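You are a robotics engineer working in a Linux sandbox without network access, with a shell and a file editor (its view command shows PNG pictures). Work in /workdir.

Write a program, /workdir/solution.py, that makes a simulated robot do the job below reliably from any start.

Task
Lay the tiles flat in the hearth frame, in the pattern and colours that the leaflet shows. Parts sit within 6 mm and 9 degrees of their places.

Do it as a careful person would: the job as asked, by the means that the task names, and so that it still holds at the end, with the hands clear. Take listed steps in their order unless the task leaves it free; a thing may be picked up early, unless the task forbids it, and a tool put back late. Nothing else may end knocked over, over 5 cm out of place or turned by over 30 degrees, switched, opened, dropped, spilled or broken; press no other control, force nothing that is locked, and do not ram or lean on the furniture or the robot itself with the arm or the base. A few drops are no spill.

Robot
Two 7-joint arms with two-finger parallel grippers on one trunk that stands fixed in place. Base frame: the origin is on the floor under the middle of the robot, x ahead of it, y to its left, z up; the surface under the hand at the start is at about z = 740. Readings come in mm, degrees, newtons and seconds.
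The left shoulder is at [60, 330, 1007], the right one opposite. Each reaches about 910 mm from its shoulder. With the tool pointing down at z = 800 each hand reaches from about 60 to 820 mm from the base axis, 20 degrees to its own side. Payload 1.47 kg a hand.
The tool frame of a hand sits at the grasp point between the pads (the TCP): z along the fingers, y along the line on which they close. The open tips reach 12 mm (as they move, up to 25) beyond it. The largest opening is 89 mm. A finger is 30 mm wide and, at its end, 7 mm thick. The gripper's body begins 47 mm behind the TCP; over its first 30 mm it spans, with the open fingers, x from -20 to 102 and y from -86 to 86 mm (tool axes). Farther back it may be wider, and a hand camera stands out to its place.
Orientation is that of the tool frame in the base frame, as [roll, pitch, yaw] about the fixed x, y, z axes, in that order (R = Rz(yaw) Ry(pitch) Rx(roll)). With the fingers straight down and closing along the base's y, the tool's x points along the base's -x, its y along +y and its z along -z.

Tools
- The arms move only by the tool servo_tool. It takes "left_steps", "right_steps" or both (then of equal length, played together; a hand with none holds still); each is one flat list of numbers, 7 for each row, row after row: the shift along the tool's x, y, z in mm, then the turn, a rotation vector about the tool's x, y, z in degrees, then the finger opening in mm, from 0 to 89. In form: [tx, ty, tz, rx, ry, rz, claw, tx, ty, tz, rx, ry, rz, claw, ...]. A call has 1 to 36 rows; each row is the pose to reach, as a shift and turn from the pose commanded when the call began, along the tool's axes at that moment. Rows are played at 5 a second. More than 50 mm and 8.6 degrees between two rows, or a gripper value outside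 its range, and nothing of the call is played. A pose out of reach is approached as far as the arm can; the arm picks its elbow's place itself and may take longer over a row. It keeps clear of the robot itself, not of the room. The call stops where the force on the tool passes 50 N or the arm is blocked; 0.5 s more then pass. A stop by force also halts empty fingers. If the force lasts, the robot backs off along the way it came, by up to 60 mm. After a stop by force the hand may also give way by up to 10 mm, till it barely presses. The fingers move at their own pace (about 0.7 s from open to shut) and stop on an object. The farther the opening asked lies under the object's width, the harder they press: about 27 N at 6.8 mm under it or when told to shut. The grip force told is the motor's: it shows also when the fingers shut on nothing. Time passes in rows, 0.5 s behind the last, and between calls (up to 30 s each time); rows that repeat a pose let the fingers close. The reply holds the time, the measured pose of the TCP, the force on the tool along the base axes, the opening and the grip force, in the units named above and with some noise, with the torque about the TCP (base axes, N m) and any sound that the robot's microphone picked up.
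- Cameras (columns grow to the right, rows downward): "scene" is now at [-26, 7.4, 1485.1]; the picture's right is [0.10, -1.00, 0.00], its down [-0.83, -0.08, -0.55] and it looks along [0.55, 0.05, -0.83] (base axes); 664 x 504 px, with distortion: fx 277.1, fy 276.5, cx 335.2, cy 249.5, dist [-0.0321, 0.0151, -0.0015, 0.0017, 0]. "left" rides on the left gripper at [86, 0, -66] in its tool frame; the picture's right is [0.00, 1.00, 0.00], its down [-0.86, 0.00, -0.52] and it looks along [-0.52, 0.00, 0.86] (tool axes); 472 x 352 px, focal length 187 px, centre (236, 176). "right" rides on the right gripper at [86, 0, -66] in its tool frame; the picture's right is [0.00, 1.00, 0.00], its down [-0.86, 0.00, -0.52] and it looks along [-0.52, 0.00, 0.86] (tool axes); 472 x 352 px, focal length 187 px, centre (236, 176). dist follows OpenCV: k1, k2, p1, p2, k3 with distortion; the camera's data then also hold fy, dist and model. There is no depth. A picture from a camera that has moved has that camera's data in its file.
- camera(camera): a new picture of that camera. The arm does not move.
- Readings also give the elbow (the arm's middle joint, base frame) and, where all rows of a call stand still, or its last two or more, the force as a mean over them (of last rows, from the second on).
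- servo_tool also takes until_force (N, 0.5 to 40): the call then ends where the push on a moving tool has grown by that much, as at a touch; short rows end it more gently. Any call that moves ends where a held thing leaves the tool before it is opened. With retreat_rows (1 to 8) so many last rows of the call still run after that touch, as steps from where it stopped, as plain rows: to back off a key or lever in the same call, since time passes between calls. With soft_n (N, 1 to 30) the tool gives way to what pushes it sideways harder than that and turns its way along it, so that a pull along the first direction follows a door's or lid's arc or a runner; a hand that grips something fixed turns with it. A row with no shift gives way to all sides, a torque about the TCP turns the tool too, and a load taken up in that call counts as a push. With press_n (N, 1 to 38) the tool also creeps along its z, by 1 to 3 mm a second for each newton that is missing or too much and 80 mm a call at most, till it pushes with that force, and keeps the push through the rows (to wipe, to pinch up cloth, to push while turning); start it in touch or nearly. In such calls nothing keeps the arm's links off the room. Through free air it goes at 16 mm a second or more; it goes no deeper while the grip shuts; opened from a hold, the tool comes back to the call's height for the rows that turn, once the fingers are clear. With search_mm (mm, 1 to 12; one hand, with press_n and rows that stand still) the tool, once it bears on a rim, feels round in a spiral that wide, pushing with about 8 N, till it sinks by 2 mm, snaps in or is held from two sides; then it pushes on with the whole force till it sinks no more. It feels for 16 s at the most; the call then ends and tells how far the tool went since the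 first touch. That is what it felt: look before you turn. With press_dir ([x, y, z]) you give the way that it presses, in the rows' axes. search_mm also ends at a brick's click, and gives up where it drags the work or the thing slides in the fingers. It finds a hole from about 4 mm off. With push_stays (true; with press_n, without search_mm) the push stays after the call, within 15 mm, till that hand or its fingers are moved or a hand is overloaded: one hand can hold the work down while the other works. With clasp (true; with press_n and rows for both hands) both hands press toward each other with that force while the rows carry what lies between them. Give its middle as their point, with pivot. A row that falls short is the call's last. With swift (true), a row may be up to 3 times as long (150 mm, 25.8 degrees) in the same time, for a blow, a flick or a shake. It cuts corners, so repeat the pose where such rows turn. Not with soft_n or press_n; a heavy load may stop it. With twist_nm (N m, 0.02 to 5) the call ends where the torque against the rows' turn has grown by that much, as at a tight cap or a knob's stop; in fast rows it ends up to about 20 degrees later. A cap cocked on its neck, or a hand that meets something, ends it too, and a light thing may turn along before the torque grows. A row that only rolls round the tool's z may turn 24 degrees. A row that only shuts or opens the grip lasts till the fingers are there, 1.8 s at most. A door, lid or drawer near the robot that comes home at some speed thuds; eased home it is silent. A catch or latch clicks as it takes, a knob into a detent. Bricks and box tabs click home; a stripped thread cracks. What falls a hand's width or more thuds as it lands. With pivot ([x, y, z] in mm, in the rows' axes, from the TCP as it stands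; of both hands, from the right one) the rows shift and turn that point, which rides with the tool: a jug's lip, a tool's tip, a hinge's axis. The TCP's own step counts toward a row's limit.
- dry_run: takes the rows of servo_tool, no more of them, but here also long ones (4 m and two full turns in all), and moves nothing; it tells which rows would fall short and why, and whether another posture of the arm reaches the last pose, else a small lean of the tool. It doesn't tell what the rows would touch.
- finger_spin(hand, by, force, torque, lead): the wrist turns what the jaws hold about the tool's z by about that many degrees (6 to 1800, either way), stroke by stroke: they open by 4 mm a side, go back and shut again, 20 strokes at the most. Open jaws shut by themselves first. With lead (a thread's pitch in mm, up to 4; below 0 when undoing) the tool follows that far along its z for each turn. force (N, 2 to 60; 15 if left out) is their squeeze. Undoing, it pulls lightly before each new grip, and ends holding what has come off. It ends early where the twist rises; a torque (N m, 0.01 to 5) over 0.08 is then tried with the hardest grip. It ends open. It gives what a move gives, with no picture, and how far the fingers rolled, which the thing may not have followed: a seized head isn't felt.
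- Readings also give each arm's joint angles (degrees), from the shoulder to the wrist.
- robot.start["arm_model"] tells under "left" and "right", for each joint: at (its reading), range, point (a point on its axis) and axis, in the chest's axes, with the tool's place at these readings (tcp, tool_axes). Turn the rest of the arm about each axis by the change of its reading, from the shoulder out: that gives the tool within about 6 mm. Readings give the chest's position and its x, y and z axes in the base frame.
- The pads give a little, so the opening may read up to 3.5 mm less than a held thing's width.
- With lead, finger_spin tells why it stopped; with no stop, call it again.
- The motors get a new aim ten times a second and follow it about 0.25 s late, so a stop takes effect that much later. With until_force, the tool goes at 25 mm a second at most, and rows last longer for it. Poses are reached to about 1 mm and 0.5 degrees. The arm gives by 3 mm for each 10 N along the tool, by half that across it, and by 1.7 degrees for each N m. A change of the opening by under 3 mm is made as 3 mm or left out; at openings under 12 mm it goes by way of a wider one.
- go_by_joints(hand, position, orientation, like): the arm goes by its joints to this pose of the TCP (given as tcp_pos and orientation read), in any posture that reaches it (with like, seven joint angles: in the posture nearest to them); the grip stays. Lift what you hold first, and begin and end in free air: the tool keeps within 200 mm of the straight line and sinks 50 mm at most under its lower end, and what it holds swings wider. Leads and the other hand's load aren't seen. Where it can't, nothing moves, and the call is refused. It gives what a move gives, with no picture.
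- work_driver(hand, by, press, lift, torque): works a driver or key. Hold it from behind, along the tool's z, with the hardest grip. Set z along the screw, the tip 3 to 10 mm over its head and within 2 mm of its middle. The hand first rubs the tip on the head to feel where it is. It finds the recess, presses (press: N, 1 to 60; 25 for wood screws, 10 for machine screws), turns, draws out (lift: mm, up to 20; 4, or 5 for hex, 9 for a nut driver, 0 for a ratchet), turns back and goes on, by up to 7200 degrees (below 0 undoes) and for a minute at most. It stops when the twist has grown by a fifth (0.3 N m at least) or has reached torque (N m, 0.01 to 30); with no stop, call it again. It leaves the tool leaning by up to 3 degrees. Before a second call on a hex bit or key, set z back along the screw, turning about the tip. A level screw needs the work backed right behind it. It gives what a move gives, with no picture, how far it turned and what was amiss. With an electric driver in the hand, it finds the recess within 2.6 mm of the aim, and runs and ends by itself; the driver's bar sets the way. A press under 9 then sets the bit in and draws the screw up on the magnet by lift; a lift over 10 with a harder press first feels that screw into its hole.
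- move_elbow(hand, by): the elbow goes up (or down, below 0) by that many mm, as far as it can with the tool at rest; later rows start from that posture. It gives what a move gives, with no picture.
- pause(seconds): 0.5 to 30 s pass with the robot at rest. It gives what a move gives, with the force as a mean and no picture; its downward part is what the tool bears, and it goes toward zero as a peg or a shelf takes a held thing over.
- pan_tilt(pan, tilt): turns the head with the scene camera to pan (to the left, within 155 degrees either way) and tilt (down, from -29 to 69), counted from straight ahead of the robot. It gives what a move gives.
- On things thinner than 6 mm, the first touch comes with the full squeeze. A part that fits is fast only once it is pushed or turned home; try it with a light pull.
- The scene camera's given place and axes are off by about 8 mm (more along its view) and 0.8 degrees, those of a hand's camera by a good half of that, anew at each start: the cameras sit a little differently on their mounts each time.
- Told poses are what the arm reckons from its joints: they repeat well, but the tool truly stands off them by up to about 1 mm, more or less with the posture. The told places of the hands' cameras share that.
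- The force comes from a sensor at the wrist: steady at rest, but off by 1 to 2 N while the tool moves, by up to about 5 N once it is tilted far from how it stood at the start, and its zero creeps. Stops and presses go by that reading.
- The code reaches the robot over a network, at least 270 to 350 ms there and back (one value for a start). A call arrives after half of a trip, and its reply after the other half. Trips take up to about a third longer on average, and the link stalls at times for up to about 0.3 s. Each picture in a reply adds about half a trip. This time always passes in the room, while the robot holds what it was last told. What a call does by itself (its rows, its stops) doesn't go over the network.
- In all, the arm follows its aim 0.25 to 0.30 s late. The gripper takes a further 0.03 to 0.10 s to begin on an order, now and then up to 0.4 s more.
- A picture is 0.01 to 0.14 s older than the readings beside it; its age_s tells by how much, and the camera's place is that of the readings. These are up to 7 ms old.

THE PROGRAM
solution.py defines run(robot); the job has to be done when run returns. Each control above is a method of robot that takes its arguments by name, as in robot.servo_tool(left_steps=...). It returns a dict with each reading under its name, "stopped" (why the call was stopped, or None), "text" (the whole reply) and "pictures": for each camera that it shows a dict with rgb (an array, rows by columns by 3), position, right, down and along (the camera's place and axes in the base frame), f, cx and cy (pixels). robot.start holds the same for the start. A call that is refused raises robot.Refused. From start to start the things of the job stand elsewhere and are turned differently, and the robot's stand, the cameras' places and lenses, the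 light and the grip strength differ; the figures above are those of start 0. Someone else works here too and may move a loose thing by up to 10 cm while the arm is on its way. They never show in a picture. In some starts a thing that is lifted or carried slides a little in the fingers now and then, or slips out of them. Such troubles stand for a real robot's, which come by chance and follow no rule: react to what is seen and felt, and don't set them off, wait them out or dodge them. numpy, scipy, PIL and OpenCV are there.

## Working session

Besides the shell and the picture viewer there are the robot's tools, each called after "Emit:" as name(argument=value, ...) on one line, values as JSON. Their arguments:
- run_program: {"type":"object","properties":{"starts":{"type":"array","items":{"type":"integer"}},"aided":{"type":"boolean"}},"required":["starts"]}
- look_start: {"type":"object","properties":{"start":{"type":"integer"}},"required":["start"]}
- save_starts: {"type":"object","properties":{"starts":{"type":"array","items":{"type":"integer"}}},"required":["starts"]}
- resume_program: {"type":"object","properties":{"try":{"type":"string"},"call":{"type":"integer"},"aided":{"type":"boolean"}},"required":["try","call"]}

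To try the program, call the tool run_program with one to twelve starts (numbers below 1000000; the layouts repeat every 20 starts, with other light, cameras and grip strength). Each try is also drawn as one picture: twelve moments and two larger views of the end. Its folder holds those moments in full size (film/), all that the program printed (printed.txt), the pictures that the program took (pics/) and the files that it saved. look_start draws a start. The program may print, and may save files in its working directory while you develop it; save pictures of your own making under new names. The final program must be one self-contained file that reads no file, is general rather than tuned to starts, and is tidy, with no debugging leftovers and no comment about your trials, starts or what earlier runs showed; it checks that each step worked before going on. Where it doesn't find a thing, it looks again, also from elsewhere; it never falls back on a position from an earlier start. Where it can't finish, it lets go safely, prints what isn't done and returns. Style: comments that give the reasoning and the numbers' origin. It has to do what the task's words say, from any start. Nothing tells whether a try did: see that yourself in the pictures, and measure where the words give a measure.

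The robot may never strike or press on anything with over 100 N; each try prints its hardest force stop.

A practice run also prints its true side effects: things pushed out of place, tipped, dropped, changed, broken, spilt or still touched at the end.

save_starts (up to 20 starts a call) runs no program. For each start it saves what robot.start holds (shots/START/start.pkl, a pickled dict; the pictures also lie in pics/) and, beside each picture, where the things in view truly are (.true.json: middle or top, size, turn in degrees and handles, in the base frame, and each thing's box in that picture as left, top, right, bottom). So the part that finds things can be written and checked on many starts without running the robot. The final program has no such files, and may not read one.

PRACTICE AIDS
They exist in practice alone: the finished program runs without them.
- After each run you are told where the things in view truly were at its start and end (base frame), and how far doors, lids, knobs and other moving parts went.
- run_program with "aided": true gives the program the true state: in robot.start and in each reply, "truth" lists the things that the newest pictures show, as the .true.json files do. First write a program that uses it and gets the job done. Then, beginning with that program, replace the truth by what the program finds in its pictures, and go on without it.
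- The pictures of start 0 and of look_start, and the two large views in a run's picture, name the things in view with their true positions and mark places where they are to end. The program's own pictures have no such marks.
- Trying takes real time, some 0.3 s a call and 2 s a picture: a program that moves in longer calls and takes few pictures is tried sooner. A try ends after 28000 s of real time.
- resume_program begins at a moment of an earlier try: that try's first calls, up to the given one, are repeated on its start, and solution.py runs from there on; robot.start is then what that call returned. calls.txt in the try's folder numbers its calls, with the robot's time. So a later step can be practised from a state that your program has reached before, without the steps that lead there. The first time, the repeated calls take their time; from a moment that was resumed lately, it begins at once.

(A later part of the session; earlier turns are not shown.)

```bash
cd /workdir && cat parts/2_vision.py
```

```text
# ------------------------------------------------------------------------------------ vision

def tip(gap):
    """How far the finger tips stand beyond the TCP: they swing on 55 mm links, from 12 mm
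    when wide open to 25 mm at the most."""
    return np.sqrt(55 ** 2 - (gap / 2 - 9) ** 2) - 29.8


class View:
    """A picture with the place of its camera."""

    def __init__(self, picture, white=(1, 1, 1), mount=np.zeros(6), offset=0, gap=None):
        self.picture, self.offset, self.gap = picture, offset, gap
        self.rgb = cv2.GaussianBlur(picture['rgb'].astype('f4') / np.float32(white), (0, 0), .9)
        self.f = picture['f']
        self.middle = np.array([picture['cx'], picture['cy']]) - .5    # pixel centres are whole
        self.remount(mount)

    def remount(self, mount):
        """Corrects the told camera by a shift and a turn in its own axes."""
        told = np.array([self.picture[name] for name in ('right', 'down', 'along')])
        self.eye = self.picture['position'] - self.offset + mount[:3] @ told
        self.axes = turn(mount[3:]).T @ told

    def pixels(self, in_camera):
        return in_camera[..., :2] / np.maximum(in_camera[..., 2:], 1) * self.f + self.middle

    def project(self, points):
        return self.pixels((points - self.eye) @ self.axes.T)

    @staticmethod
    def read(image, pixels):
        """The image between its pixels; 0 outside of it."""
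        flat = np.float32(pixels).reshape(-1, pixels.shape[-2], 2)
        values = cv2.remap(image, flat, None, cv2.INTER_LINEAR)
        return values.reshape(pixels.shape[:-1] + image.shape[2:])

    @staticmethod
    def fill(image, pixels, value):
        hull = cv2.convexHull(np.int32(np.clip(pixels, -4000, 4000) * 16))
        return cv2.fillConvexPoly(image, hull, value, shift=4)

    def silhouette(self, points):
        return self.fill(np.zeros(self.rgb.shape[:2], 'u1'), self.project(points), 1)

    @cached_property
    def usable(self):
        """1 where the picture tells something: off the gripper, and within 62 degrees of
        straight down, beyond which gloss bleaches the colours."""
        rows, columns = np.indices(self.rgb.shape[:2])
        rays = np.dstack([(columns - self.middle[0]) / self.f, (rows - self.middle[1]) / self.f,
                          np.ones(rows.shape)])
        usable = np.float32(-rays @ self.axes[:, 2] > .47 * np.linalg.norm(rays, axis=2))
        if self.gap is not None:
            usable[300:] = 0    # the gripper's body
            end, inner = tip(self.gap) + 2, self.gap / 2 - 2
            finger = [(inner, end), (inner + 13, end), (inner, end - 45), (inner + 21, end - 45)]
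            link = [(inner - 6, end - 42), (inner + 21, end - 36), (10, -47), (inner + 48, -47)]
            # The hand camera's place and axes in the tool frame, as given.
            axes = np.array([[0, 1, 0], [-.856, 0, -.517], [-.517, 0, .856]])
            for part, side in product((finger, link), (1, -1)):
                box = np.array([(x, side * y, z) for x in (-19, 19) for y, z in part])
                self.fill(usable, self.pixels((box - [86, 0, -66]) @ axes.T), 0)
        return usable

    @cached_property
    def colours(self):
        """For each material, how much each pixel looks like it, from 0 to 1.

        With the frame's floor as grey, (red - green, green - blue) over the brightness is about
        (0, -.05) on black, (.09, .18) cream, (.26, .27) the board, (.32, .22) the rails,
        (.72, .11) red, (-.29, -.5) blue and (-.43, .3) green. The ramps lie between those.
        Black differs from the floor in brightness only, which is taken relative to the board's.
        """
        level = self.rgb.mean(2) + 4
        a = (self.rgb[..., 0] - self.rgb[..., 1]) / level
        b = (self.rgb[..., 1] - self.rgb[..., 2]) / level
        wood = ramp(a, .1, .22) * ramp(a - b, .4, .2) * ramp(a + b, .8, .7)
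        bright = np.log(level / np.median(level[wood * self.usable > .8].tolist() or level))
        grey = ramp(a + b, .36, .12) * ramp(a + b, -.5, -.3) * ramp(abs(a - b), .35, .2)
        cream = ramp(a, .23, .13) * ramp(b, .04, .13) * ramp(b - a, -.03, .06) * ramp(a, -.1, 0)
        cream *= ramp(bright, -.6, -.25)
        return {'black': grey * ramp(bright, -.05, -.45), 'dusky': grey * ramp(bright, .35, -.05),
                'red': ramp(a - b, .12, .48) * (a > .1), 'blue': ramp(-a - b, .15, .55),
                'green': ramp(b - a, .2, .55), 'cream': cream, 'grey': grey, 'wood': wood}

    @cached_property
    def gradients(self):
        """The colour gradient's products (xx, xy, yy), over its size nearby: so a sharp edge
        counts for more than a soft shadow, however strong. The 0.012 is the grain's."""
        log = np.log(self.rgb + 15)
        x, y = cv2.Sobel(log, -1, 1, 0) / 8, cv2.Sobel(log, -1, 0, 1) / 8
        products = np.dstack([(x * x).mean(2), (x * y).mean(2), (y * y).mean(2)])
        nearby = cv2.GaussianBlur(np.sqrt(products[..., 0] + products[..., 2]), (0, 0), 2.5)
        return products / (nearby[..., None] + .012) ** 2

    def likeness(self, colour, frame):
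        """Off the frame there is no floor to mistake, so a black tile may shine brighter."""
        if colour != 'black':
            return self.colours[colour]
        rim = np.vstack(frame.rails())
        on_frame = self.silhouette(np.vstack([rim, rim - UP * (RIM - BOARD)]))
        return np.where(on_frame, self.colours['black'], self.colours['dusky'])

    def heights(self, frame, tiles):
        """For each pixel, the height of the known thing that hides all that is lower."""
        heights = np.zeros(self.rgb.shape[:2], 'f4')
        for rail in frame.rails():
            self.fill(heights, self.project(rail), RIM)
        for tile in sorted(tiles, key=lambda t: t.top):
            face = tile.corners[np.argsort(-tile.corners[:, 2])[:len(tile.shape.outline)]]
            self.fill(heights, self.project(face), face[:, 2].min())
        return heights

    def cover(self, evidence, surface, p, R):
        """For each of many poses, the evidence summed over a surface's picture, in steradians."""
        points, areas = (np.float32(part) for part in surface)
        eye = np.float32(np.einsum('kji,kj->ki', R, self.eye - p))    # in the body's axes
        facing = eye @ areas.T - (points * areas).sum(1)
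        shown = (facing > 0).any(0)
        if not shown.any():
            return np.zeros(len(p))
        rays = points[shown] - eye[:, None]
        values = self.read(evidence, self.pixels(rays @ np.float32(self.axes @ R).swapaxes(1, 2)))
        visible = R[:, 2] @ points[shown].T + p[:, 2:] > values[..., 1] - 1.5
        angles = np.maximum(facing[:, shown], 0) / np.einsum('kmi,kmi->km', rays, rays) ** 1.5
        return (angles * visible * values[..., 0]).sum(1)


def sharpness(views, evidence, pieces, p, R):
    """For each of many poses, how sharp the pictures are across a body's visible edges: 0.9 to
    1.3 where it truly is. Each view's evidence holds the hiding heights and where it counts."""
    pieces, total, length = np.float32(pieces), 0, 0
    heights = R[:, 2] @ pieces[:, 0].T + p[:, 2:]
    for view, image in zip(views, evidence):
        eye = np.float32(np.einsum('kji,kj->ki', R, view.eye - p))    # in the body's axes
        rays, to_camera = pieces[:, 0] - eye[:, None], np.float32(view.axes @ R).swapaxes(1, 2)
        pixels = view.pixels(rays @ to_camera)
        dx, dy = np.moveaxis(view.pixels((rays + pieces[:, 1]) @ to_camera) - pixels, 2, 0)
        xx, xy, yy = np.moveaxis(view.read(view.gradients, pixels), 2, 0)
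        hiding, counted = np.moveaxis(view.read(image, pixels)[..., -2:], 2, 0)
        facing = np.minimum(*np.einsum('kmi,mfi->fkm', rays, pieces[:, 2:])) < 0
        visible = facing * counted * (heights > hiding - 1.5)
        total += (visible * np.sqrt(abs(dy * dy * xx - 2 * dx * dy * xy + dx * dx * yy))).sum(1)
        length += (visible * np.hypot(dx, dy)).sum(1)
    return total / (length + 20)


def climb(score, p, R, shift, swing, rounds, axes=np.eye(3)):
    """Evolves poses toward the best score, by ever smaller random shifts and turns along the
    given axes. Returns the best place, its axes and its score."""
    p, R = np.reshape(p, (-1, 3)), np.reshape(R, (-1, 3, 3))
    scores = score(p, R)
    for size in .78 ** np.arange(rounds):
        best = np.argsort(-scores)[:10]
        parents = np.resize(best, 90)
        steps = RANDOM.normal(0, size, (2, len(parents), 3))
        new_p = p[parents] + (steps[0] * shift) @ axes.T
        new_R = turn((steps[1] * swing) @ axes.T) @ R[parents]
        p, R = np.vstack([p[best], new_p]), np.vstack([R[best], new_R])
        scores = np.r_[scores[best], score(new_p, new_R)]
    best = scores.argmax()
    return p[best], R[best], scores[best]


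class Match:
    """Judges poses of one tile in some views: its colour finds it, and its edges pin it down."""

    def __init__(self, colour, views, frame, others):
        self.colour, self.shape, self.views = colour, SHAPES[colour], views
        self.evidence = []    # per view: the votes for the colour, the hiding heights, what counts
        for view in views:
            counted = view.usable.copy()
            for twin in (t for t in others if t.colour == colour):    # explained already
                counted[cv2.dilate(view.silhouette(twin.corners), None) > 0] = 0
            votes = cv2.GaussianBlur(2 * view.likeness(colour, frame) - 1, (0, 0), .8) * counted
            self.evidence.append(np.dstack([votes, view.heights(frame, others), counted]))

    def scorers(self, near):
        """A rough and a fine score for poses around a place. The first is about 1 for a tile
        that shows its colour in all views that have the place; the second adds its edges."""
        ranges = np.array([np.linalg.norm(view.eye - near) for view in self.views])
        shown = np.array([view.read(view.usable, view.project(near[None]))[0] for view in self.views])
        surface = self.shape.surface(2.2 if ranges.min() < 200 else 4)
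        whole = abs(surface[1][:, 2]).sum() / 2 * (np.maximum(shown, .2) / ranges ** 2).sum()

        def rough(p, R):
            return sum(view.cover(evidence, surface, p, R)
                       for view, evidence in zip(self.views, self.evidence)) / whole

        return rough, lambda p, R: rough(p, R) + self.sharpness(p, R) / 2

    def sharpness(self, p, R):
        return sharpness(self.views, self.evidence, self.shape.creases, p, R)

    def overlaps(self, tile):
        """Intersection over union of the tile's picture and its colour within 6 mm of it, in
        each view that shows enough of it."""
        overlaps = []
        for view, evidence in zip(self.views, self.evidence):
            votes, heights, counted = np.moveaxis(evidence, 2, 0)
            inside = view.silhouette(tile.corners)
            margin = max(3, round(6 * view.f / np.linalg.norm(view.eye - tile.p)))
            coloured = (votes > 0) * cv2.dilate(inside, None, iterations=margin)
            shown = inside * counted * ((heights < tile.top - 1.5) | (coloured > 0))
            whole = cv2.contourArea(cv2.convexHull(np.float32(view.project(tile.corners))))
            if shown.sum() > .25 * whole:
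                overlaps.append((shown * coloured).sum() / np.maximum(shown, coloured).sum())
        return overlaps or [0]

    def certainty(self, tile):
        """About 1 for a true tile. A print on the leaflet fits only some of the views, and a
        shadow has no edges."""
        overlap = np.percentile(self.overlaps(tile), 25)
        return overlap * self.sharpness(tile.p[None], tile.R[None])[0]

    def heat(self, grid):
        """How much a patch of the colour stands out at each place of a 4 mm grid."""
        layers = []
        for z in (BOARD + 7, FLOOR + 7, FLOOR + 20):
            places = grid + UP * z
            votes = sum(v.read(e, v.project(places))[..., 0] for v, e in zip(self.views, self.evidence))
            seen = sum(v.read(v.usable, v.project(places)) for v in self.views)
            layers.append(np.clip(votes / np.maximum(seen, 1), 0, 1))
        patch = np.max(layers, 0)
        return ndimage.uniform_filter(patch, 4) - .7 * ndimage.uniform_filter(patch, 30)


def find_empty_frame(view, around, extent):
    """The frame, as an even grey square with warm wood on all four sides, or None."""
    warmth = np.log((view.rgb[..., 0] + 4) / (view.rgb[..., 2] + 4))
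    image = np.dstack([warmth, view.usable])
    floor = lattice(*[np.linspace(-72, 72, 7)] * 2).reshape(-1, 3)
    side = lattice([93, 112], np.linspace(-70, 70, 6)).reshape(-1, 3)
    points = np.vstack([floor] + [side @ turn(a * UP).T for a in range(0, 360, 90)])

    def score(p, R):
        values = view.read(image, view.project(points @ R.swapaxes(1, 2) + p[:, None]))
        inside = values[:, :len(floor), 0]
        sides = values[:, len(floor):, 0].reshape(len(p), 4, -1).mean(2)
        unseen = 1 - values[..., 1].mean(1)
        return sides.min(1) - inside.mean(1) - inside.std(1) - unseen / 2

    steps = np.arange(-extent, extent + 1, 12)
    places = (lattice(steps, steps, FLOOR) + at_height(around, 0)).reshape(-1, 3)
    p, R, best = max((climb(score, places, np.tile(turn(yaw * UP), (len(places), 1, 1)),
                            [6, 6, 0], [0, 0, 4], 8) for yaw in range(-45, 45, 15)),
                     key=lambda found: found[2])
    # Wood is warmer than the floor by about 0.55 in this measure.
    return Frame(p, wrap(bearing(R[:, 0]), 90)) if best > .25 else None


def floor_colour(view, frame):
    """The colour cast of a camera: what it makes of the empty frame's grey floor."""
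    pixels = view.project(frame.to_base(lattice(*[np.linspace(-55, 55, 12)] * 2)))
    colour = np.median(view.read(view.rgb, pixels)[view.read(view.usable, pixels) > .9], 0)
    return colour / colour.mean()


def centre_votes(view):
    """Counts blue and green pixels with red on all four sides: only the leaflet shows that."""
    red = np.uint8(view.colours['red'] > .5)
    ringed = np.ones(red.shape, bool)
    for size, anchor in (((5, 30), (0, 2)), ((5, 30), (29, 2)), ((30, 5), (2, 0)), ((30, 5), (2, 29))):
        ringed &= cv2.dilate(red, np.ones(size, 'u1'), anchor=anchor) > 0
    return np.array([(view.colours[colour][ringed] > .6).sum() for colour in ('blue', 'green')])


def rim_edges(view, clear, points, along, outward, reach):
    """Looks for the rim's inner edge across each of the points, within reach (mm).

    Returns which were found, the pixels where, and the edge's normals in the picture.
    """
    pixels = view.project(points)
    tangent = view.project(points + along) - pixels
    tangent /= np.linalg.norm(tangent, axis=1)[:, None] + 1e-9
    normal = tangent[:, ::-1] * [1, -1]
    scale = ((view.project(points + outward) - pixels) * normal).sum(1)
    normal *= np.sign(scale)[:, None]
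    span = 2 + reach * view.f / (view.eye[2] - RIM)
    across = np.arange(-span, span, .25)
    strip = (pixels[:, None, None] + normal[:, None, None] * across[:, None, None]
             + tangent[:, None, None] * np.arange(-3, 4)[:, None])
    profile = view.read(view.rgb, strip).mean(2)
    step = (profile[:, 4:] - profile[:, :-4]) / (profile.mean(1, keepdims=True) + 1)
    strength = step[..., 0] - step[..., 2]    # from the grey floor to the warm rail
    if reach < 3:    # where the rail shows its dark inner wall, the edge is that wall's top
        wall_shown = ((view.eye - points) * outward).sum(1) < 0
        strength[wall_shown] = step[wall_shown].mean(2)
    peak = strength.argmax(1)
    edge = pixels + normal * across[2 + peak, None]
    found = (peak > 0) & (peak < strength.shape[1] - 1) & (strength.max(1) > .03)
    return found & (view.read(clear, edge) > .99), edge, normal


def fit_mount(views, frame):
    """Fits a hand camera's mount and the empty frame to the rim's inner edge. Returns both, and
    each view's misses in pixels."""
    along = np.repeat([heading(a + 90) for a in range(0, 360, 90)], 16, 0)
    outward = np.cross(along, UP)
    rim = outward * INNER + along * np.tile(np.linspace(-72, 72, 16), 4)[:, None] + UP * (RIM - FLOOR)
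    clear = [cv2.erode(view.usable, None, iterations=7, borderValue=0) for view in views]

    def arrange(x):
        for view, stray in zip(views, x[9:].reshape(-1, 3)):
            view.remount(x[3:9])
            view.eye += stray
        return Frame(x, x[2])

    def misses(x):
        points = arrange(x).to_base(rim)
        return [((view.project(points) - edge) * normal).sum(1)[found]
                for view, (found, edge, normal) in zip(views, edges)]

    # The mount is told to about 5 mm and 0.5 degrees, and each posture strays by up to 1 mm.
    leeway = np.r_[100, 100, 100, 20, 20, 20, 2, 2, 2, np.ones(3 * len(views))]
    x = start = np.r_[frame.p[:2], frame.yaw, np.zeros(len(leeway) - 3)]
    for reach in (14, 7, 3.5, 2, 1.5):
        frame = arrange(x)
        edges = [rim_edges(view, mask, frame.to_base(rim), along @ frame.R.T, outward @ frame.R.T, reach)
                 for view, mask in zip(views, clear)]
        x = least_squares(lambda x: np.r_[np.arcsinh(np.concatenate(misses(x)) * 2) / 2,
                                          (x - start) / leeway], x).x
    return x[3:9], arrange(x), misses(x)


def fit_hearth(views, frame, laid, spread, hiding):
    """Fits the frame and the tiles on its floor to the views as one rigid thing, within spread
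    (mm) of where it was; by its edges too if that is little. Returns the frame and how well its
    colours fit there, from -1 to 1."""
    steps = np.arange(-OUTER + 1.5, OUTER, 3)
    points = lattice(steps, steps).reshape(-1, 3)
    for tile in laid:    # near a tile the floor and the rail are hidden, shaded or tinted
        points = points[tile.shape.outside(tile.to_local(frame.to_base(points))) > 20]
    ring = abs(points).max(1)
    floor, rails = points[(ring < INNER - 6) & (ring > 45)], points[ring > INNER] + UP * (RIM - FLOOR)
    parts = [('grey', floor, np.tile(9 * UP, (len(floor), 1))),
             ('wood', rails, np.tile(9 * UP, (len(rails), 1)))]
    pieces = [frame.CREASES]
    for tile in laid:
        skin, areas = tile.shape.surface(3)
        parts.append((tile.colour, frame.to_local(tile.to_base(skin)), areas @ tile.R.T @ frame.R))
        pieces.append(tile.shape.creases @ tile.R.T @ frame.R)
        pieces[-1][:, 0] += frame.to_local(tile.p)

    evidence, samples = [], []    # per view and colour: the votes, and the points in plain view
    for view in views:
        heights, counted = view.heights(frame, laid), view.usable.copy()
        for tile in hiding:
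            counted[cv2.dilate(view.silhouette(tile.corners), None, iterations=3) > 0] = 0
        evidence.append(np.dstack([heights, counted]))
        for colour, points, areas in (part for part in parts if len(part[1])):
            places = frame.to_base(points)
            rays = view.eye - places
            angles = (rays * (areas @ frame.R.T)).sum(1) / np.linalg.norm(rays, axis=1) ** 3
            shown = (angles > 0) & (places[:, 2] > view.read(heights, view.project(places)) - 1.5)
            if shown.any():
                votes = cv2.GaussianBlur(2 * view.likeness(colour, frame) - 1, (0, 0), 1.2)
                samples.append((view, np.dstack([votes * counted, counted]), points[shown], angles[shown]))

    def fit(p, R):
        votes, seen = sum(np.einsum('kmi,m->ik', view.read(image, view.project(
            points @ R.swapaxes(1, 2) + p[:, None])), angles) for view, image, points, angles in samples)
        return votes / (seen + .02)

    def score(p, R):    # among poses that fit alike, the one nearest to the old wins
        edges = sharpness(views, evidence, np.vstack(pieces), p, R) if spread < 20 else 0
        return fit(p, R) + edges - .04 * (apart(p, frame.p) / spread) ** 2

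    count = 100 if spread < 20 else 1000
    seeds = RANDOM.uniform(-1, 1, (2, count, 3)) * np.linspace(0, 1, count)[:, None] ** .5
    p, R, _ = climb(score, frame.p + seeds[0] * [spread, spread, 0],
                    turn(seeds[1] * UP * spread / 4) @ frame.R,
                    [min(spread / 4, 8)] * 2 + [0], [0, 0, min(spread / 6, 5)], 13)
    return Frame(p, bearing(R[:, 0])), fit(p[None], R[None])[0]


class Board:
    """Where the board is open from above. Beyond it stand the leaflet and other tall things."""
    CELL = 4

    def __init__(self, views, frame):
        steps = np.arange(-400, 401, self.CELL)
        self.grid = lattice(steps, steps) + at_height(frame.p, 0)
        places = self.grid + UP * BOARD
        wood = sum(v.read(v.colours['wood'] * v.usable, v.project(places)) for v in views)
        seen = sum(v.read(v.usable, v.project(places)) for v in views)
        bare = ndimage.binary_opening(wood > .6 * np.maximum(seen, 1), iterations=2)
        parts, _ = ndimage.label(bare | (frame.ring(places) < OUTER + 15))
        board = np.uint8(parts == parts[len(steps) // 2, len(steps) // 2])
        # Tiles leave gaps in the wood that are narrower than 130 mm; the leaflet is wider.
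        board = cv2.morphologyEx(np.pad(board, 20), cv2.MORPH_CLOSE, np.ones((33, 33), 'u1'))[20:-20, 20:-20]
        distance = ndimage.distance_transform_edt
        self.distance = (distance(1 - board) - distance(board)) * self.CELL

    def beyond(self, points):
        """How far points lie off the board; below 0 on it."""
        cells = (np.asarray(points)[..., :2] - self.grid[0, 0, :2]) / self.CELL
        values = ndimage.map_coordinates(self.distance, cells.reshape(-1, 2).T, order=1, mode='nearest')
        return values.reshape(cells.shape[:-1])
```

```bash
cd /workdir && cat parts/3_arm.py; cat parts/9_dev.py
```

```text
# -------------------------------------------------------------------------------------- arms

LEVEL = np.zeros(3)    # no tilt: the fingers point straight down
TRAVEL = 850           # TCP height between places: the hand's body is then over all around


def tool_axes(yaw, tilt=LEVEL):
    """Fingers down, the camera's side toward yaw; then tilted by a level rotation vector."""
    return turn(tilt) @ turn(yaw * UP) @ np.diag([1., -1., -1.])


class Arm(Body):
    """One arm; p and R are its TCP as last measured, shifted so that both hands agree."""
    # From the arm model: the wrist joint lies 247 mm behind the TCP and 76 mm nearer to the
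    # shoulder, and the two links span 649 mm, of which 25 are left as they near full stretch.
    HAND, WRIST_OFFSET, SPAN = 247, 76, 624
    ROLL_LIMIT = 168    # the last joint turns by 175 degrees either way

    def __init__(self, robot, side):
        self.robot, self.side = robot, side
        self.sign = 1 if side == 'left' else -1
        self.shoulder = np.array([60, 330 * self.sign, 1007.])
        self.offset, self.mount, self.white = np.zeros(3), np.zeros(6), np.ones(3)
        self.opening, self.holding = 89, None
        self.read(robot.start)

    def read(self, reply):
        def value(name):
            return reply[f'{self.side}_{name}']

        self.p = np.array(value('tcp_pos')) - self.offset
        self.R = Rotation.from_euler('xyz', value('orientation'), degrees=True).as_matrix()
        self.gap, self.tilt = value('finger_gap'), tilt_of(-self.R[:, 2])
        # The yaw is counted on through full turns, by the last joint, so no path runs it out.
        by_joint = self.azimuth(self.p) + self.sign * value('joint angles')[6]
        self.roll = by_joint + wrap(bearing((turn(-self.tilt) @ self.R)[:, 0]) - by_joint)

    def shift_origin(self, by):
        self.offset = self.offset + by
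        self.p = self.p - by

    def azimuth(self, p):
        return bearing(np.asarray(p) - self.shoulder)

    def twist(self, p, yaw):
        """About how far the last joint is turned with the hand at this place and yaw."""
        return wrap(yaw - self.azimuth(p))

    def spare_reach(self, p, tilt=LEVEL):
        wrist = p + turn(tilt) @ UP * self.HAND
        return self.SPAN - np.hypot(apart(wrist, self.shoulder) - self.WRIST_OFFSET,
                                    wrist[2] - self.shoulder[2])

    def in_reach(self, p, tilt=LEVEL):
        """The place, drawn toward the shoulder as far as needed."""
        p = np.array(p, float)
        while self.spare_reach(p, tilt) < 0 and apart(p, self.shoulder) > 300:
            p -= 4 * heading(self.azimuth(p))
        return p

    def lean_for(self, p):
        """The outward lean of the tool that brings a far place in reach, 18 degrees at most."""
        lacking = np.clip(-self.spare_reach(p), 0, 70)
        return heading(self.azimuth(p) - 90) * np.degrees(np.arcsin(lacking / self.HAND)) * 1.1

    def pose(self, p, yaw=None, tilt=None):
        twist = self.twist(p, self.roll if yaw is None else yaw)
        roll = self.azimuth(p) + np.clip(twist, -self.ROLL_LIMIT, self.ROLL_LIMIT)
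        return np.r_[p, roll, self.tilt if tilt is None else tilt]

    def follow(self, poses, gap=None, step=35, hold=1, **guard):
        """Goes straight from pose to pose. Tells whether a guard ended the move at a touch."""
        self.opening = self.opening if gap is None else min(gap, 89)
        way = [np.r_[self.p, self.roll, self.tilt]]
        for goal in poses:
            change = goal - way[-1]
            count = max(np.linalg.norm(change[:3]) / step, np.linalg.norm(change[3:]) / 8, 1)
            way += list(np.linspace(way[-1], goal, int(np.ceil(count)) + 1)[1:])
        way += [way[-1]] * hold    # the arm follows a quarter second late
        for first in range(0, len(way) - 1, 36):
            origin, *rest = [Body(q[:3], tool_axes(q[3], q[4:])) for q in way[first:first + 37]]
            rows = [[*origin.to_local(row.p),
                     *Rotation.from_matrix(origin.R.T @ row.R).as_rotvec(degrees=True),
                     self.opening] for row in rest]
            reply = self.robot.servo_tool(**{f'{self.side}_steps': np.ravel(rows).tolist()}, **guard)
            self.read(reply)
            stop = reply['stopped'] or ''
            if self.holding and ('left the tool' in stop or self.gap < 8):
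                self.holding = None
                raise Mishap('the tile slipped out of the fingers')
            if 'as much as was asked' in stop:
                return True
            if stop:
                raise Mishap(f'the {self.side} arm {stop}')
        if np.linalg.norm(self.p - way[-1][:3]) > 12 and 'press_n' not in guard:
            raise Mishap(f'the {self.side} arm fell short of {way[-1][:3].round()}')
        return False

    def move(self, p, yaw=None, tilt=None, **options):
        return self.follow([self.pose(p, yaw, tilt)], **options)

    def settle(self, p, yaw, tilt=LEVEL, **options):
        """Moves until the measured pose is within 0.7 mm and 0.6 degrees of the goal."""
        goal = self.pose(p, yaw, tilt)
        for _ in range(3):
            self.follow([goal], hold=2, **options)
            if np.linalg.norm(self.p - goal[:3]) < .7 and abs(self.roll - goal[3]) < .6:
                return
        if np.linalg.norm(self.p - goal[:3]) > 2 or abs(self.roll - goal[3]) > 2:
            raise Mishap(f'the {self.side} arm does not get to {goal[:4].round()}')

    def travel(self, p, yaw, tilt=LEVEL, height=TRAVEL, **options):
        """Up, across and down, so that nothing is swept on the way."""
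        height = max(height, self.p[2], p[2])
        way = [self.pose(p, yaw, tilt)]
        if height > p[2] + 3:
            way.insert(0, self.pose(self.in_reach(at_height(p, height), tilt), yaw, tilt))
        if height > self.p[2] + 3:
            way.insert(0, self.pose(self.in_reach(at_height(self.p, height), self.tilt)))
        self.follow(way, **options)

    def feel(self, p, force=3):
        """Goes toward a place at 10 mm a second, till it touches. Tells whether it did."""
        return self.move(p, step=2, until_force=force)

    def set_fingers(self, gap):
        self.move(self.p, gap=gap, hold=2)

    def park(self):
        """Out to its own side, clear of the other arm and of the head camera's view. Going by
        the joints also undoes any odd posture that the elbow has drifted into."""
        self.move(self.in_reach(at_height(self.p, max(self.p[2], 960)), self.tilt))
        place = np.array([330., 430 * self.sign, 1020])
        yaw = self.azimuth(place) - 90 * self.sign
        try:
            self.read(self.robot.go_by_joints(hand=self.side, position=place.tolist(),
                                              orientation=[180, 0, yaw],
                                              like=[-20, -30, 0, 130, 0, 70, -90]))
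        except self.robot.Refused:
            self.travel(place, yaw)

    def snap(self):
        picture = self.robot.camera(camera=self.side)['pictures'][self.side]
        return View(picture, self.white, self.mount, self.offset, self.gap)

    def look(self, eye, yaw, lean=0):
        """A picture from about this place of the camera. Without lean it shows from 12 degrees
        behind straight down to 38 ahead, and on between the fingers; lean turns it back."""
        tilt = -lean * heading(yaw + 90)
        p = self.in_reach(eye - tool_axes(yaw, tilt) @ [86, 0, -66], tilt)
        self.travel(p, yaw, tilt, height=TRAVEL if apart(p, self.p) > 120 else 0, gap=89, hold=2)
        return self.snap()




# ---- development wrapper (not part of the final program)
import pickle as _pk, time as _tm, copy as _cp, traceback as _tb
np.set_printoptions(suppress=True)
_REC=[]; _TXT=open('trace.txt','w'); _ST={'n':0,'truth':[],'t':0}
def _say(*a):
    _TXT.write(f"[{_ST['n']} t{_ST['t']:.0f}] "+' '.join(str(x) for x in a)+'\n'); _TXT.flush()
class _Proxy:
    def __init__(s,r): s.r=r; s.start=r.start; s.Refused=r.Refused
    def __getattr__(s,name):
        f=getattr(s.r,name)
        def call(**kw):
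            _ST['n']+=1; r=f(**kw); _ST['t']=r.get('time',_ST['t'])
            if 'left_tcp_pos' in r: _ST['last']=r
            if name=='camera':
                for p in r['pictures'].values(): p['n']=_ST['n']; p['truth']=r.get('truth')
                _ST['truth']=r.get('truth') or []
            if r.get('stopped') and 'as much' not in r['stopped']: _say('STOP',r['stopped'][:150])
            return r
        return call
def _v(v): return dict(pic={k:x for k,x in v.picture.items() if k!='rgb'},eye=v.eye,axes=v.axes,gap=v.gap,white=v.white_,offset=v.offset)
def _t(t): return (t.colour,t.p.copy(),t.R.copy(),t.flat)
def _s(t): return f"{t.colour} {t.p.round(1)} yaw {t.yaw:.1f} tilt {np.linalg.norm(t.tilt):.0f} {'flat' if t.flat else 'ODD'}"
_N={'black':'square','red':'oblong','cream':'triangle','blue':'centre','green':'spare'}
def _true(t,views):
    T=[u for v in views[::-1] for u in (v.picture.get('truth') or []) if u['name']==_N[t.colour]+' tile']
    if not T: return ''
    def c(u): return np.array(u['centre'])+[0,0,.5]+(13.3*heading(u['yaw']+45) if t.colour=='cream' else 0)
    u=min(T,key=lambda u:apart(c(u),t.p)); y=u['yaw']-(45 if t.colour=='cream' else 0)
    return f"| err {(t.p-c(u)).round(1)} {wrap(t.yaw-y,t.shape.period):.1f} truetilt {u['tilt']}"
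_i=View.__init__
def _init(s,picture,white=(1,1,1),*a,**k): s.white_=np.array(white); _i(s,picture,white,*a,**k)
View.__init__=_init
def _wrap(cls,name,after=None,before=None):
    f=getattr(cls,name) if cls else globals()[name]
    def g(*a,**k):
        t0=_tm.process_time(); b=before(*a,**k) if before else None
        r=f(*a,**k)
        if after: after(r,b,_tm.process_time()-t0,*a,**k)
        return r
    setattr(cls,name,g) if cls else globals().__setitem__(name,g)
_CL=[]
_wrap(None,'climb',lambda r,b,dt,*a,**k:_CL.append(r))
def _loc(r,b,dt,s,match,near,spread,others):
    fr,fl=_CL[-2:]; fr_=Tile(match.colour,*fr[:2])
    _say('  locate',len(match.views),_s(r),'ov',np.round(match.overlaps(r),2),f'cert {match.certainty(r):.2f} flat {fl[2]:.2f} free +{fr[2]-fl[2]:.2f} (tilt {np.linalg.norm(fr_.tilt):.0f} dz {fr[0][2]-fl[0][2]:.1f})',_true(r,match.views),f'{dt:.1f}s')
    _REC.append(dict(kind='locate',n=_ST['n'],colour=match.colour,views=[_v(v) for v in match.views],near=near.copy(),spread=spread,others=[_t(t) for t in others],frame=(s.frame.p,s.frame.yaw),board=s.board,out=_t(r)))
_wrap(Job,'locate',_loc)
def _fh(r,b,dt,views,frame,laid,spread,hiding=()):
    _say('  hearth',len(views),spread,'moved',(r[0].p-frame.p)[:2].round(1),f'{r[0].yaw-frame.yaw:.1f} fit {r[1]:.2f} {dt:.1f}s')
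    _REC.append(dict(kind='hearth',n=_ST['n'],views=[_v(v) for v in views],frame=(frame.p,frame.yaw),laid=b[0],spread=spread,hiding=b[1]))
_wrap(None,'fit_hearth',_fh,lambda views,frame,laid,spread,hiding=():([_t(t) for t in laid],[_t(t) for t in hiding]))
_wrap(None,'fit_mount',lambda r,b,dt,views,frame,*a,**k:_say('  rim',r[1].p[:2].round(1),f'{r[1].yaw:.2f}',r[0].round(2),[(int((abs(m)<1).sum()),len(m)) for m in r[2]],f'{dt:.1f}s'))
_wrap(None,'find_empty_frame',lambda r,b,dt,*a:_say('empty frame',r and (r.p.round(1),round(r.yaw,1)),f'{dt:.1f}s',[round(c[2],2) for c in _CL[-6:]]))
_wrap(None,'centre_votes',lambda r,b,dt,*a:_say('votes',r))
_wrap(Job,'calibrate',lambda r,b,dt,s,arm,first:_say('calibrated',arm.side,arm.offset.round(1),arm.white.round(2)))
def _hb(s,view):
    t=s.carried(); _REC.append(dict(kind='hold',n=_ST['n'],views=[_v(view)],tile=_t(t),others=[_t(o) for o in s.others(t)],frame=(s.frame.p,s.frame.yaw),arm=(s.arm.p,s.arm.R))); return t.p.copy()
def _ha(r,b,dt,s,view):
    t=s.arm.holding; p,R,sc=_CL[-1]; seen=Tile(t.colour,p,R)
    _say('  hold',((p-b)@s.arm.R).round(1),f'pitch {np.linalg.norm(seen.tilt):.1f} score {sc:.2f} cert',np.round(Match(t.colour,[view],s.frame,s.others(t)).certainty(seen),2),'gap',s.arm.gap,_true(seen,[view]))
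_wrap(Job,'check_hold',_ha,_hb)
_wrap(Job,'survey',lambda r,b,dt,s:_say('survey done',len(s.tiles),f'{dt:.0f}s'),lambda s:_say('SURVEY'))
_wrap(Job,'handle',None,lambda s,t,slots:_say('HANDLE',_s(t),len(slots)))
_wrap(Job,'review',None,lambda s,t:_say('REVIEW',len(t)))
_wrap(Job,'take',lambda r,b,dt,s,t,g:_say('  taken',r,'gap',s.arm.gap,'off',(s.arm.p-g.p).round(1)),lambda s,t,g:_say('  take',g.arm.side,f'cost {g.cost:.0f}',g.p.round(1),f'yaw {g.yaw:.0f} twist {g.arm.twist(g.p,g.yaw):.0f}',g.tilt.round(0)[:2],f'w {g.width:.1f} open {g.opening:.0f} depth {g.depth:.1f}',g.true))
_wrap(Job,'lay',None,lambda s,t,g,slot,yaw:_say('  lay',np.round(slot.aim[:2],1),f'yaw {yaw:.0f}'))
_wrap(Job,'inspect',lambda r,b,dt,s,t,yaw:[_say('  SEAT',sl.colour,(s.frame.to_local(t.p)-sl.aim)[:2].round(1),np.round(s.frame.error(t,sl.aim,sl.yaw),1)) for sl,u in s.seats().items() if u is t])
_wrap(Job,'set_aside',None,lambda s:_say('  ASIDE'))
_wrap(Job,'drag',None,lambda s,t,goal,swing=0:_say('DRAG',_s(t),(goal-t.p)[:2].round(1),round(swing,1)))
def _ft(s): r=_ST['last']; return np.r_[r[s.side+'_wrist_force'],r[s.side+'_ft_torque']]
_wrap(Arm,'feel',lambda r,b,dt,s,p,force=3:_say('  feel',r,(s.p-p).round(1),*(['F',(_ft(s)-b)[:3].round(1),'T',(_ft(s)-b)[3:].round(3)] if r else [])),lambda s,p,force=3:_ft(s))
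_print=print
def print(*a): _say('PRINT',*a); _print(*a)
_run=run
def run(robot):
    try: _run(_Proxy(robot))
    except Exception: _say(_tb.format_exc()); raise
    finally:
        B={}
        for r in _REC:
            if 'board' in r: r['board']=B.setdefault(id(r['board']),(r['board'].grid[0,0],np.float16(r['board'].distance)))
        _pk.dump(_REC,open('rec.pkl','wb')); _say('cpu',round(_tm.process_time()))
```

```bash
cd /workdir && sed -n 1,380p parts/4_job.py
```

```text
# --------------------------------------------------------------------------------------- job

# A way to take a tile. It is true if it holds a level tile squarely by its top, fit for laying.
Grasp = namedtuple('Grasp', 'cost arm p yaw tilt width opening depth true')
LIKELY, SURE = .55, .75    # certainties: below the first it is no tile, above the second it is


class Job:
    def __init__(self, robot):
        self.robot = robot
        self.arms = [Arm(robot, 'left'), Arm(robot, 'right')]
        self.arm = self.frame = self.board = None    # arm: the one at work; the other is parked
        self.tiles, self.slots = [], []
        self.stale = True     # the scene has to be surveyed
        self.setbacks = 0     # mishaps since a tile was last laid
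        self.nudges = {}      # how often the tile of each slot was corrected

    def use(self, arm):
        if arm is not self.arm:
            if self.arm:
                self.arm.park()
            self.arm = arm
        return arm

    # ------------------------------------------------------------------------ getting ready

    def get_ready(self):
        for arm in self.arms:
            arm.park()
        for pan, tilt in ((None, None), (0, 55), (25, 55), (-25, 55)):
            if pan is not None:
                self.robot.pan_tilt(pan=pan, tilt=tilt)
            picture = self.robot.camera(camera='scene')['pictures']['scene']
            self.frame = find_empty_frame(View(picture), (500, 0), 340)
            if self.frame:
                break
        else:
            raise Mishap('the frame is nowhere to be seen')
        votes = centre_votes(View(picture, floor_colour(View(picture), self.frame)))

        # The nearer arm comes last, as it will do most of the work.
        far, near = sorted(self.arms, key=lambda arm: -apart(arm.shoulder, self.frame.p))
        for arm in (far, near):
            self.calibrate(self.use(arm), first=arm is far)

        for sideways in (0, -90, 90):    # only if the head camera left doubt
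            if votes.max() >= 8 + 3 * votes.min():
                break
            eye = at_height(self.frame.p + [60, sideways, 0], 1020)
            votes = centre_votes(near.look(eye, 180))
        if votes.max() < 8 + 3 * votes.min():
            raise Mishap("the centre's colour can't be read off the leaflet")
        self.slots = pattern(('blue', 'green')[votes.argmax()])
        print(f'The leaflet shows a {SHAPES[self.slots[-1].colour].name}.')

    def calibrate(self, arm, first):
        """Zeroes a hand's height on the frame's floor and fits its camera's mount. The second
        hand's places are then shifted to agree with the first's."""
        for attempt in range(4):
            yaw = arm.azimuth(self.frame.p) - 90 * arm.sign
            eye = at_height(self.frame.p + 15 * attempt * heading(yaw + 90) + 20 * heading(yaw), 1020)
            view = arm.look(eye, yaw, lean=22)
            frame = find_empty_frame(view, self.frame.p, 120)
            if not frame:
                continue
            arm.white = arm.white * floor_colour(view, frame)

            spot = arm.in_reach(at_height(frame.p, FLOOR + tip(0)))
            arm.travel(spot + 22 * UP, yaw, gap=0, hold=3)
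            if not arm.feel(spot - 15 * UP, force=2):
                continue
            arm.shift_origin((arm.p - spot) * UP)
            arm.move(spot + 45 * UP)

            # A wrong mount moves the rim's picture with the wrist's turn; a wrong frame doesn't.
            views = []
            for twist, back, aside, z in ((-90, 30, 0, 980), (-140, 35, 45, 915), (-85, 45, -50, 905),
                                          (-30, 20, 40, 940), (30, 45, -45, 905), (85, 30, 50, 930),
                                          (140, 35, -35, 915)):
                yaw = arm.azimuth(frame.p) + twist * arm.sign
                eye = frame.p + back * heading(yaw) + aside * heading(yaw + 90)
                views.append(arm.look(at_height(eye, z), yaw, lean=15 * (z > 920)))
            mount, frame, misses = fit_mount(views, frame)
            if all((abs(miss) < 1).sum() >= max(8, .6 * len(miss)) for miss in misses):
                arm.mount = mount
                if first or apart(frame.p, self.frame.p) > 5:
                    self.frame = frame
                arm.shift_origin(frame.p - self.frame.p)
                return
        raise Mishap(f"the {arm.side} hand's camera can't be calibrated on the frame")

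    # ------------------------------------------------------------------- knowing what is where

    def level(self, points, margin=8):
        """The height of the frame, board or table under points; the board is taken as wider
        by margin, as its edge is known only roughly."""
        ring = self.frame.ring(points)
        return np.select([ring < INNER, ring < OUTER, self.board.beyond(points) < margin],
                         [FLOOR, RIM, BOARD], TABLE)

    def others(self, tile):
        return [other for other in self.tiles if other is not tile]

    def ground(self, near, tiles):
        """Points on all that is around a place."""
        steps = np.arange(-80, 81, 2)
        points = lattice(steps, steps).reshape(-1, 3) + at_height(near, 0)
        points[:, 2] = self.level(points)
        return np.vstack([points] + [tile.skin() for tile in tiles if apart(tile.p, near) < 130])

    def clearance(self, tile, shifts, tiles):
        """The play that a level tile has to all that stands beside it, for each shift."""
        points = np.vstack([self.frame.walls(), self.ground(tile.p, tiles)])
        points = points[points[:, 2] > tile.p[2] - THICK / 2 + 3]
        points = points[tile.shape.outside(tile.to_local(points)) < 12 + abs(shifts).max() * 1.5]
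        return np.array([tile.shape.outside(tile.to_local(points - shift)).min(initial=12)
                         for shift in shifts])

    def on_floor(self, tile):
        return tile.flat and self.frame.ring(tile.p) < INNER

    def on_frame(self, tile):
        return self.frame.ring(tile.skin()).min() < OUTER - 3

    def seats(self):
        """The tiles that lie in a slot of theirs, if perhaps not yet well enough."""
        return {slot: tile for slot in self.slots for tile in self.tiles
                if tile.colour == slot.colour and self.on_floor(tile)
                and np.all(np.less(self.frame.error(tile, slot.aim, slot.yaw), (9, 15)))}

    def track_frame(self, views, spread, without=None):
        """Follows the frame, which is light enough to be shifted, and the tiles in it."""
        laid = [tile for tile in self.others(without) if self.on_floor(tile)]
        hiding = [tile for tile in self.tiles if tile not in laid]
        frame, fit = fit_hearth(views, self.frame, laid, spread, hiding)
        if fit < .45:
            raise Mishap('the frame is not where it was')
        for tile in self.others(self.arm.holding):
            if self.on_frame(tile):
                tile.p = frame.to_base(self.frame.to_local(tile.p))
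                tile.R = frame.R @ self.frame.R.T @ tile.R
        self.frame = frame

    def locate(self, match, near, spread, others):
        """The tile that best explains the views near a place: flat if that does about as well
        as any other pose."""
        rough, fine = match.scorers(near)
        inside = self.frame.ring(near) < INNER

        def unsunk(score):
            def lessened(p, R):
                corners = match.shape.corners @ R.swapaxes(1, 2) + p[:, None]
                sunk = (self.level(corners, -8) - corners[..., 2]).max(1)
                return score(p, R) - .02 * np.clip(sunk - 2.5, 0, 8)
            return lessened

        count = 400
        p = at_height(near, (FLOOR if inside else BOARD) + THICK / 2)
        p = p + RANDOM.uniform(-spread, spread, (count, 3)) * [1, 1, 0]
        R = turn(RANDOM.uniform(0, 360, (count, 1)) * UP)
        flat = Body(*climb(rough, p, R, [3, 3, 0], [0, 0, 8], 9)[:2])
        flat = Body(*climb(fine, flat.p, flat.R, [2, 2, 0], [0, 0, 4], 9)[:2])

        # Other poses: that one raised and tilted, and any at all that leans or stands on edge.
        tilts = RANDOM.normal(0, 12, (count, 3)) * [1, 1, .3]
        leaning = turn(RANDOM.normal(0, 25, (count, 3)) * [1, 1, 0]) @ R
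        standing = R @ turn([90, 0, 0]) @ turn(RANDOM.integers(0, 8, (count, 1)) * 45 * UP)
        raised = RANDOM.uniform([-6, -6, -14], [6, 6, 22], (count, 3))
        free = Body(*climb(unsunk(rough), np.vstack([flat.p + raised, p + raised, p + raised]),
                           np.vstack([turn(tilts) @ flat.R, leaning, standing]), [3] * 3, [8] * 3, 9)[:2])
        *pose, free_score = climb(unsunk(fine), [flat.p, free.p], [flat.R, free.R], [2.5] * 3, [6] * 3, 13)
        free = Tile(match.colour, *pose)

        # A tile on top of another is as high as one in the frame.
        levels = np.array([FLOOR] if inside else [TABLE, BOARD, FLOOR]) + THICK / 2
        z = levels[abs(levels - free.p[2]).argmin()]
        upright = turn(free.yaw * UP) if free.R[2, 2] > 0 else turn((free.yaw + 180) * UP)
        *pose, flat_score = climb(fine, [at_height(flat.p, z), at_height(free.p, z)], [flat.R, upright],
                                  [1, 1, 0], [0, 0, 2], 7)
        flat = Tile(match.colour, *pose, flat=True)
        alike = np.linalg.norm(free.tilt) < 6 and abs(free.p[2] - z) < 4
        possible = z < BOARD or self.clearance(flat, np.zeros((1, 3)), others)[0] > -2.5
        return flat if possible and (alike or flat_score > free_score - .1) else free

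    def survey(self):
        """Looks the whole board over from above and finds every tile."""
        arm = self.use(min(self.arms, key=lambda arm: apart(arm.shoulder, self.frame.p)))
        views = []
        for sideways, ahead in ((230, 20), (110, -50), (0, 50), (-100, -50), (-190, 0)):
            # With the camera's side toward the other arm, the picture spans the board's depth.
            eye = at_height(self.frame.p + [ahead, sideways * arm.sign - 40 * arm.sign, 0], 1010)
            eye += RANDOM.uniform(-25, 25, 3) * min(self.setbacks, 1)
            views.append(arm.look(eye, -90 * arm.sign, lean=18))
        for spread in (120, 8):
            self.track_frame(views, spread)
        self.board = Board(views, self.frame)

        known, self.tiles = self.tiles, []
        for tile in known:    # what lies as it did keeps the pose measured from close by
            rest = [other for other in known if other is not tile]
            if tile.flat and Match(tile.colour, views, self.frame, rest).certainty(tile) > SURE:
                tile.checked = tile.checked and not self.on_frame(tile)
                self.tiles.append(tile)
        for colour, count in COUNT.items():
            unsearched = ramp(self.board.beyond(self.board.grid), 70, 10)
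            missing, found = count - sum(tile.colour == colour for tile in self.tiles), {}
            for _ in range(missing + 5):
                if sum(certainty > SURE for certainty in found.values()) == missing:
                    break
                others = self.tiles + list(found)
                match = Match(colour, views, self.frame, others)
                heat = match.heat(self.board.grid) * unsearched
                if heat.max() < .15:
                    break
                near = self.board.grid[np.unravel_index(heat.argmax(), heat.shape)]
                tile = self.locate(match, at_height(near, FLOOR), max(8, match.shape.radius / 2), others)
                if (certainty := match.certainty(tile)) > LIKELY:
                    found[tile] = certainty
                unsearched *= apart(self.board.grid, near) > 16
            self.tiles += sorted(found, key=found.get, reverse=True)[:missing]
        self.stale = False

    def measure(self, tile, views, spread):
        """Finds a known tile anew in the views. Returns it as found, and the certainty."""
        match = Match(tile.colour, views, self.frame, self.others(tile))
        found = self.locate(match, tile.p, spread, self.others(tile))
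        return found, match.certainty(found)

    def update(self, tile, found, certainty):
        if certainty < LIKELY:
            self.tiles.remove(tile)
            raise Mishap(f'a {tile.shape.name} is not where it was')
        tile.p, tile.R, tile.flat, tile.checked = found.p, found.R, found.flat, True

    def inspect(self, tile, yaw):
        """Measures a tile from close by: in two views, or in four if those leave doubt."""
        z, views = max(890, tile.top + 115), []
        for pair in (((22, 0), (86, 0)), ((35, 55), (35, -55))):
            for back, sideways in pair:
                eye = tile.p + back * heading(yaw) + sideways * heading(yaw + 90)
                views.append(self.arm.look(at_height(eye, z), yaw))
            if self.on_frame(tile):
                self.track_frame(views, 8, without=tile)
            found, certainty = self.measure(tile, views, 14)
            if found.flat and certainty > SURE and apart(views[0].eye, views[1].eye) > 35:
                break
        self.update(tile, found, certainty)

    # ------------------------------------------------------------------------------ planning

    def grasps(self, tile, arms):
        """All ways to take a tile with the finger tips clear of what is around it."""
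        skin, ground = tile.skin(), self.ground(tile.p, self.others(tile))
        shape, lean = tile.shape, np.linalg.norm(tile.tilt)
        closings = [tile.R[:, 1]] + [tile.R[:, 0]] * (shape.period < 360) + [tile.R[:, 2]] * int(tile.on_edge)
        tilts = [LEVEL] + [tile.tilt] * int(8 < lean < 40)
        found = []
        for arm, closing, sense, own_tilt in product(arms, closings, (1, -1), tilts):
            tilt = own_tilt if own_tilt.any() else arm.lean_for(at_height(tile.p, tile.top + 35))
            closing = turn(-tilt) @ closing * sense
            if abs(closing[2]) > .65:
                continue
            yaw = bearing(closing) + 90
            tool = Body(tile.p, tool_axes(yaw, tilt))
            own, around = tool.to_local(skin), tool.to_local(ground)
            squarely = tile.flat and not tilt.any() and abs(np.ptp(own[:, 1]) - shape.width) < 1
            for shift, play in product((0, -8, 8) + (-16, 16) * (shape.period < 360), (12, 6)):
                held = own[abs(own[:, 0] - shift) < 14]    # a finger is 30 mm wide
                if not len(held):
                    continue
                low, high = held[:, 1].min(), held[:, 1].max()
                middle, width = (low + high) / 2, high - low
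                opening = min(width + play, 89)
                # The tool's z points down: first is where the pads begin to bear on both sides.
                first = max(held[abs(held[:, 1] - side) < 2, 2].min() for side in (low, high))
                across = abs(around[:, 1] - middle)
                under = (abs(around[:, 0] - shift) < 17) & (across > width / 2 - 1) & (across < opening / 2 + 10)
                depth = around[under, 2].min(initial=99) - 1.2 - first
                true = bool(squarely and shift == 0 and depth >= GRIP_DEPTH)
                depth = GRIP_DEPTH if true else min(depth, 10)
                if depth < 2.5 or width > 85:
                    continue
                p = tool.to_base([shift, middle, first + depth - tip(width)])
                if arm.spare_reach(p, tilt) < -2:
                    continue
                cost = 0 if true else 100 + 20 * max(0, 7 - depth) + 2 * abs(shift) + np.linalg.norm(tilt)
                cost += 3 * np.degrees(np.arcsin(abs(closing[2]))) + 6 * max(0, 12 - (opening - width))
                cost += self.awkwardness(arm, p, yaw, tilt, opening)
                found.append(Grasp(cost, arm, p, yaw, tilt, width, opening, depth, true))
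        return found

    def awkwardness(self, arm, p, yaw, tilt=LEVEL, opening=50):
        """A cost for a wrist near its end and for a hand that stands out over the board's edge.
        The leaflet rises from there at 53 degrees; the other things stand farther back."""
        knuckle = opening / 2 + 42
        body = Body(p, tool_axes(yaw, tilt)).to_base(
            [(102, 25, -47), (102, -25, -47), (0, knuckle, -47), (0, -knuckle, -47)])
        beyond = self.board.beyond(body)
        twist = abs(arm.twist(p, yaw))
        return (20 * max(0, (beyond - .7 * (body[:, 2] - BOARD)).max()) + .3 * max(0, beyond.max())
                + max(0, twist - 140) + 15 * max(0, twist - arm.ROLL_LIMIT + 3))

    def plans(self, tile, slots, arms):
        """Ways to move a tile, best first, as (cost, grasp, slot, yaw of the hand there). With
        no slot, the tile is to be set aside on the board and taken anew from there."""
        plans = []
        for grasp in self.grasps(tile, arms):
            arm = grasp.arm
            cost = grasp.cost + 40 * (arm is not self.arm)
            # After mishaps chance decides among the near equals, so none is tried for ever.
            cost += RANDOM.uniform(0, 30 * max(0, self.setbacks - 1))
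            plans.append((cost + 250, grasp, None, grasp.yaw))
            for slot in slots if grasp.true else []:
                p = at_height(self.frame.to_base(slot.aim), TRAVEL - 25)
                for extra in range(0, 360, tile.shape.period):
                    yaw = grasp.yaw + self.frame.yaw + slot.yaw + extra - tile.yaw
                    twist = arm.twist(p, yaw)
                    if arm.spare_reach(p) > 3 and abs(twist) < arm.ROLL_LIMIT - 5:
                        swing = abs(twist - arm.twist(grasp.p, grasp.yaw))
                        # With its camera toward the frame's middle the hand sees most of it.
                        inward = heading(yaw) @ (self.frame.p - at_height(p, FLOOR))
                        plans.append((cost + .15 * swing + .1 * apart(p, grasp.p) - .3 * inward
                                      + max(0, abs(twist) - 140), grasp, slot, yaw))
        return sorted(plans, key=lambda plan: plan[0])

    def way_in(self, slot, tiles):
        """Where a tile goes down with the most play near its slot, and where it then is to
        end, in the frame's axes; None if there is no room."""
        ideal = Tile(slot.colour, self.frame.to_base(slot.aim) + UP * THICK / 2,
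                     turn((self.frame.yaw + slot.yaw) * UP))
        shifts = lattice(*[np.arange(-4, 4.1, .5)] * 2).reshape(-1, 3) @ self.frame.R.T
        play, length = self.clearance(ideal, shifts, tiles), np.linalg.norm(shifts, axis=1)
        if play.max() < .8:
            return None
        entry = shifts[(np.minimum(play, 4) - .1 * length).argmax()]
        end = shifts[(np.minimum(play, .8) - .1 * length).argmax()]
        return self.frame.to_local([ideal.p + entry, ideal.p + end])

    def free_spot(self, tile, arm):
        """An open place on the board that this hand reaches, and the one nearer the frame too."""
        spots = self.board.grid[::3, ::3].reshape(-1, 3) + UP * (BOARD + 40)
        spots = spots[self.board.beyond(spots) < -tile.shape.radius - 15]
        room = np.min([self.frame.ring(spots) - OUTER]
                      + [apart(spots, other.p) - other.shape.radius for other in self.others(tile)], 0)
        layer = min(self.arms, key=lambda arm: apart(arm.shoulder, self.frame.p))
        lacking = [max(0, 25 - arm.spare_reach(spot)) * 3 + max(0, 25 - layer.spare_reach(spot))
                   + max(0, 260 - apart(spot, arm.shoulder)) for spot in spots]
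        cost = (8 * np.maximum(0, tile.shape.radius + 25 - room) + 3 * np.array(lacking)
                + .15 * apart(spots, tile.p) + np.maximum(0, self.board.beyond(spots) + 70))
        return at_height(spots[cost.argmin()], BOARD)

    # -------------------------------------------------------------------------------- acting

    def carry_height(self, tile):
        """The TCP's height that takes the held tile over everything else by 10 mm."""
        highest = max([RIM + 7] + [other.top for other in self.others(tile)])
        return highest + 10 + self.arm.p[2] - min(tile.corners[:, 2].min(), self.arm.p[2] - 25)

    def take(self, tile, grasp):
        """Grips a tile and tells whether the hold is true."""
        arm, axis = self.arm, tool_axes(grasp.yaw, grasp.tilt)[:, 2]
        above = grasp.p - axis * (max(tile.top + 6 + tip(grasp.width) - grasp.p[2], 10) / -axis[2])
        arm.travel(above + 12 * UP, grasp.yaw, grasp.tilt, height=0, gap=grasp.opening)
        arm.settle(above, grasp.yaw, grasp.tilt)
        if arm.move(grasp.p, grasp.yaw, grasp.tilt, step=3, hold=2, until_force=4):
            if (grasp.p - arm.p) @ axis > grasp.depth - 2.5:
                raise Mishap(f'a finger came down on something by the {tile.shape.name}')
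            arm.move(arm.p - axis * (1 + tip(grasp.width) - tip(grasp.opening)))
        arm.set_fingers(0)
        if arm.gap < 8 or abs(arm.gap - grasp.width) > 12:
            raise Mishap(f'the fingers missed the {tile.shape.name}')
        arm.holding, tile.checked = tile, False
        self.hold = Body(arm.to_local(tile.p), arm.R.T @ tile.R)
        return grasp.true and abs(arm.gap - grasp.width) < 2.5 and abs(arm.p[2] - grasp.p[2]) < 2

    def carried(self):
        """The held tile, moved to where the hand has it."""
        arm, tile = self.arm, self.arm.holding
        tile.p, tile.R, tile.flat = arm.to_base(self.hold.p), arm.R @ self.hold.R, False
        return tile
```

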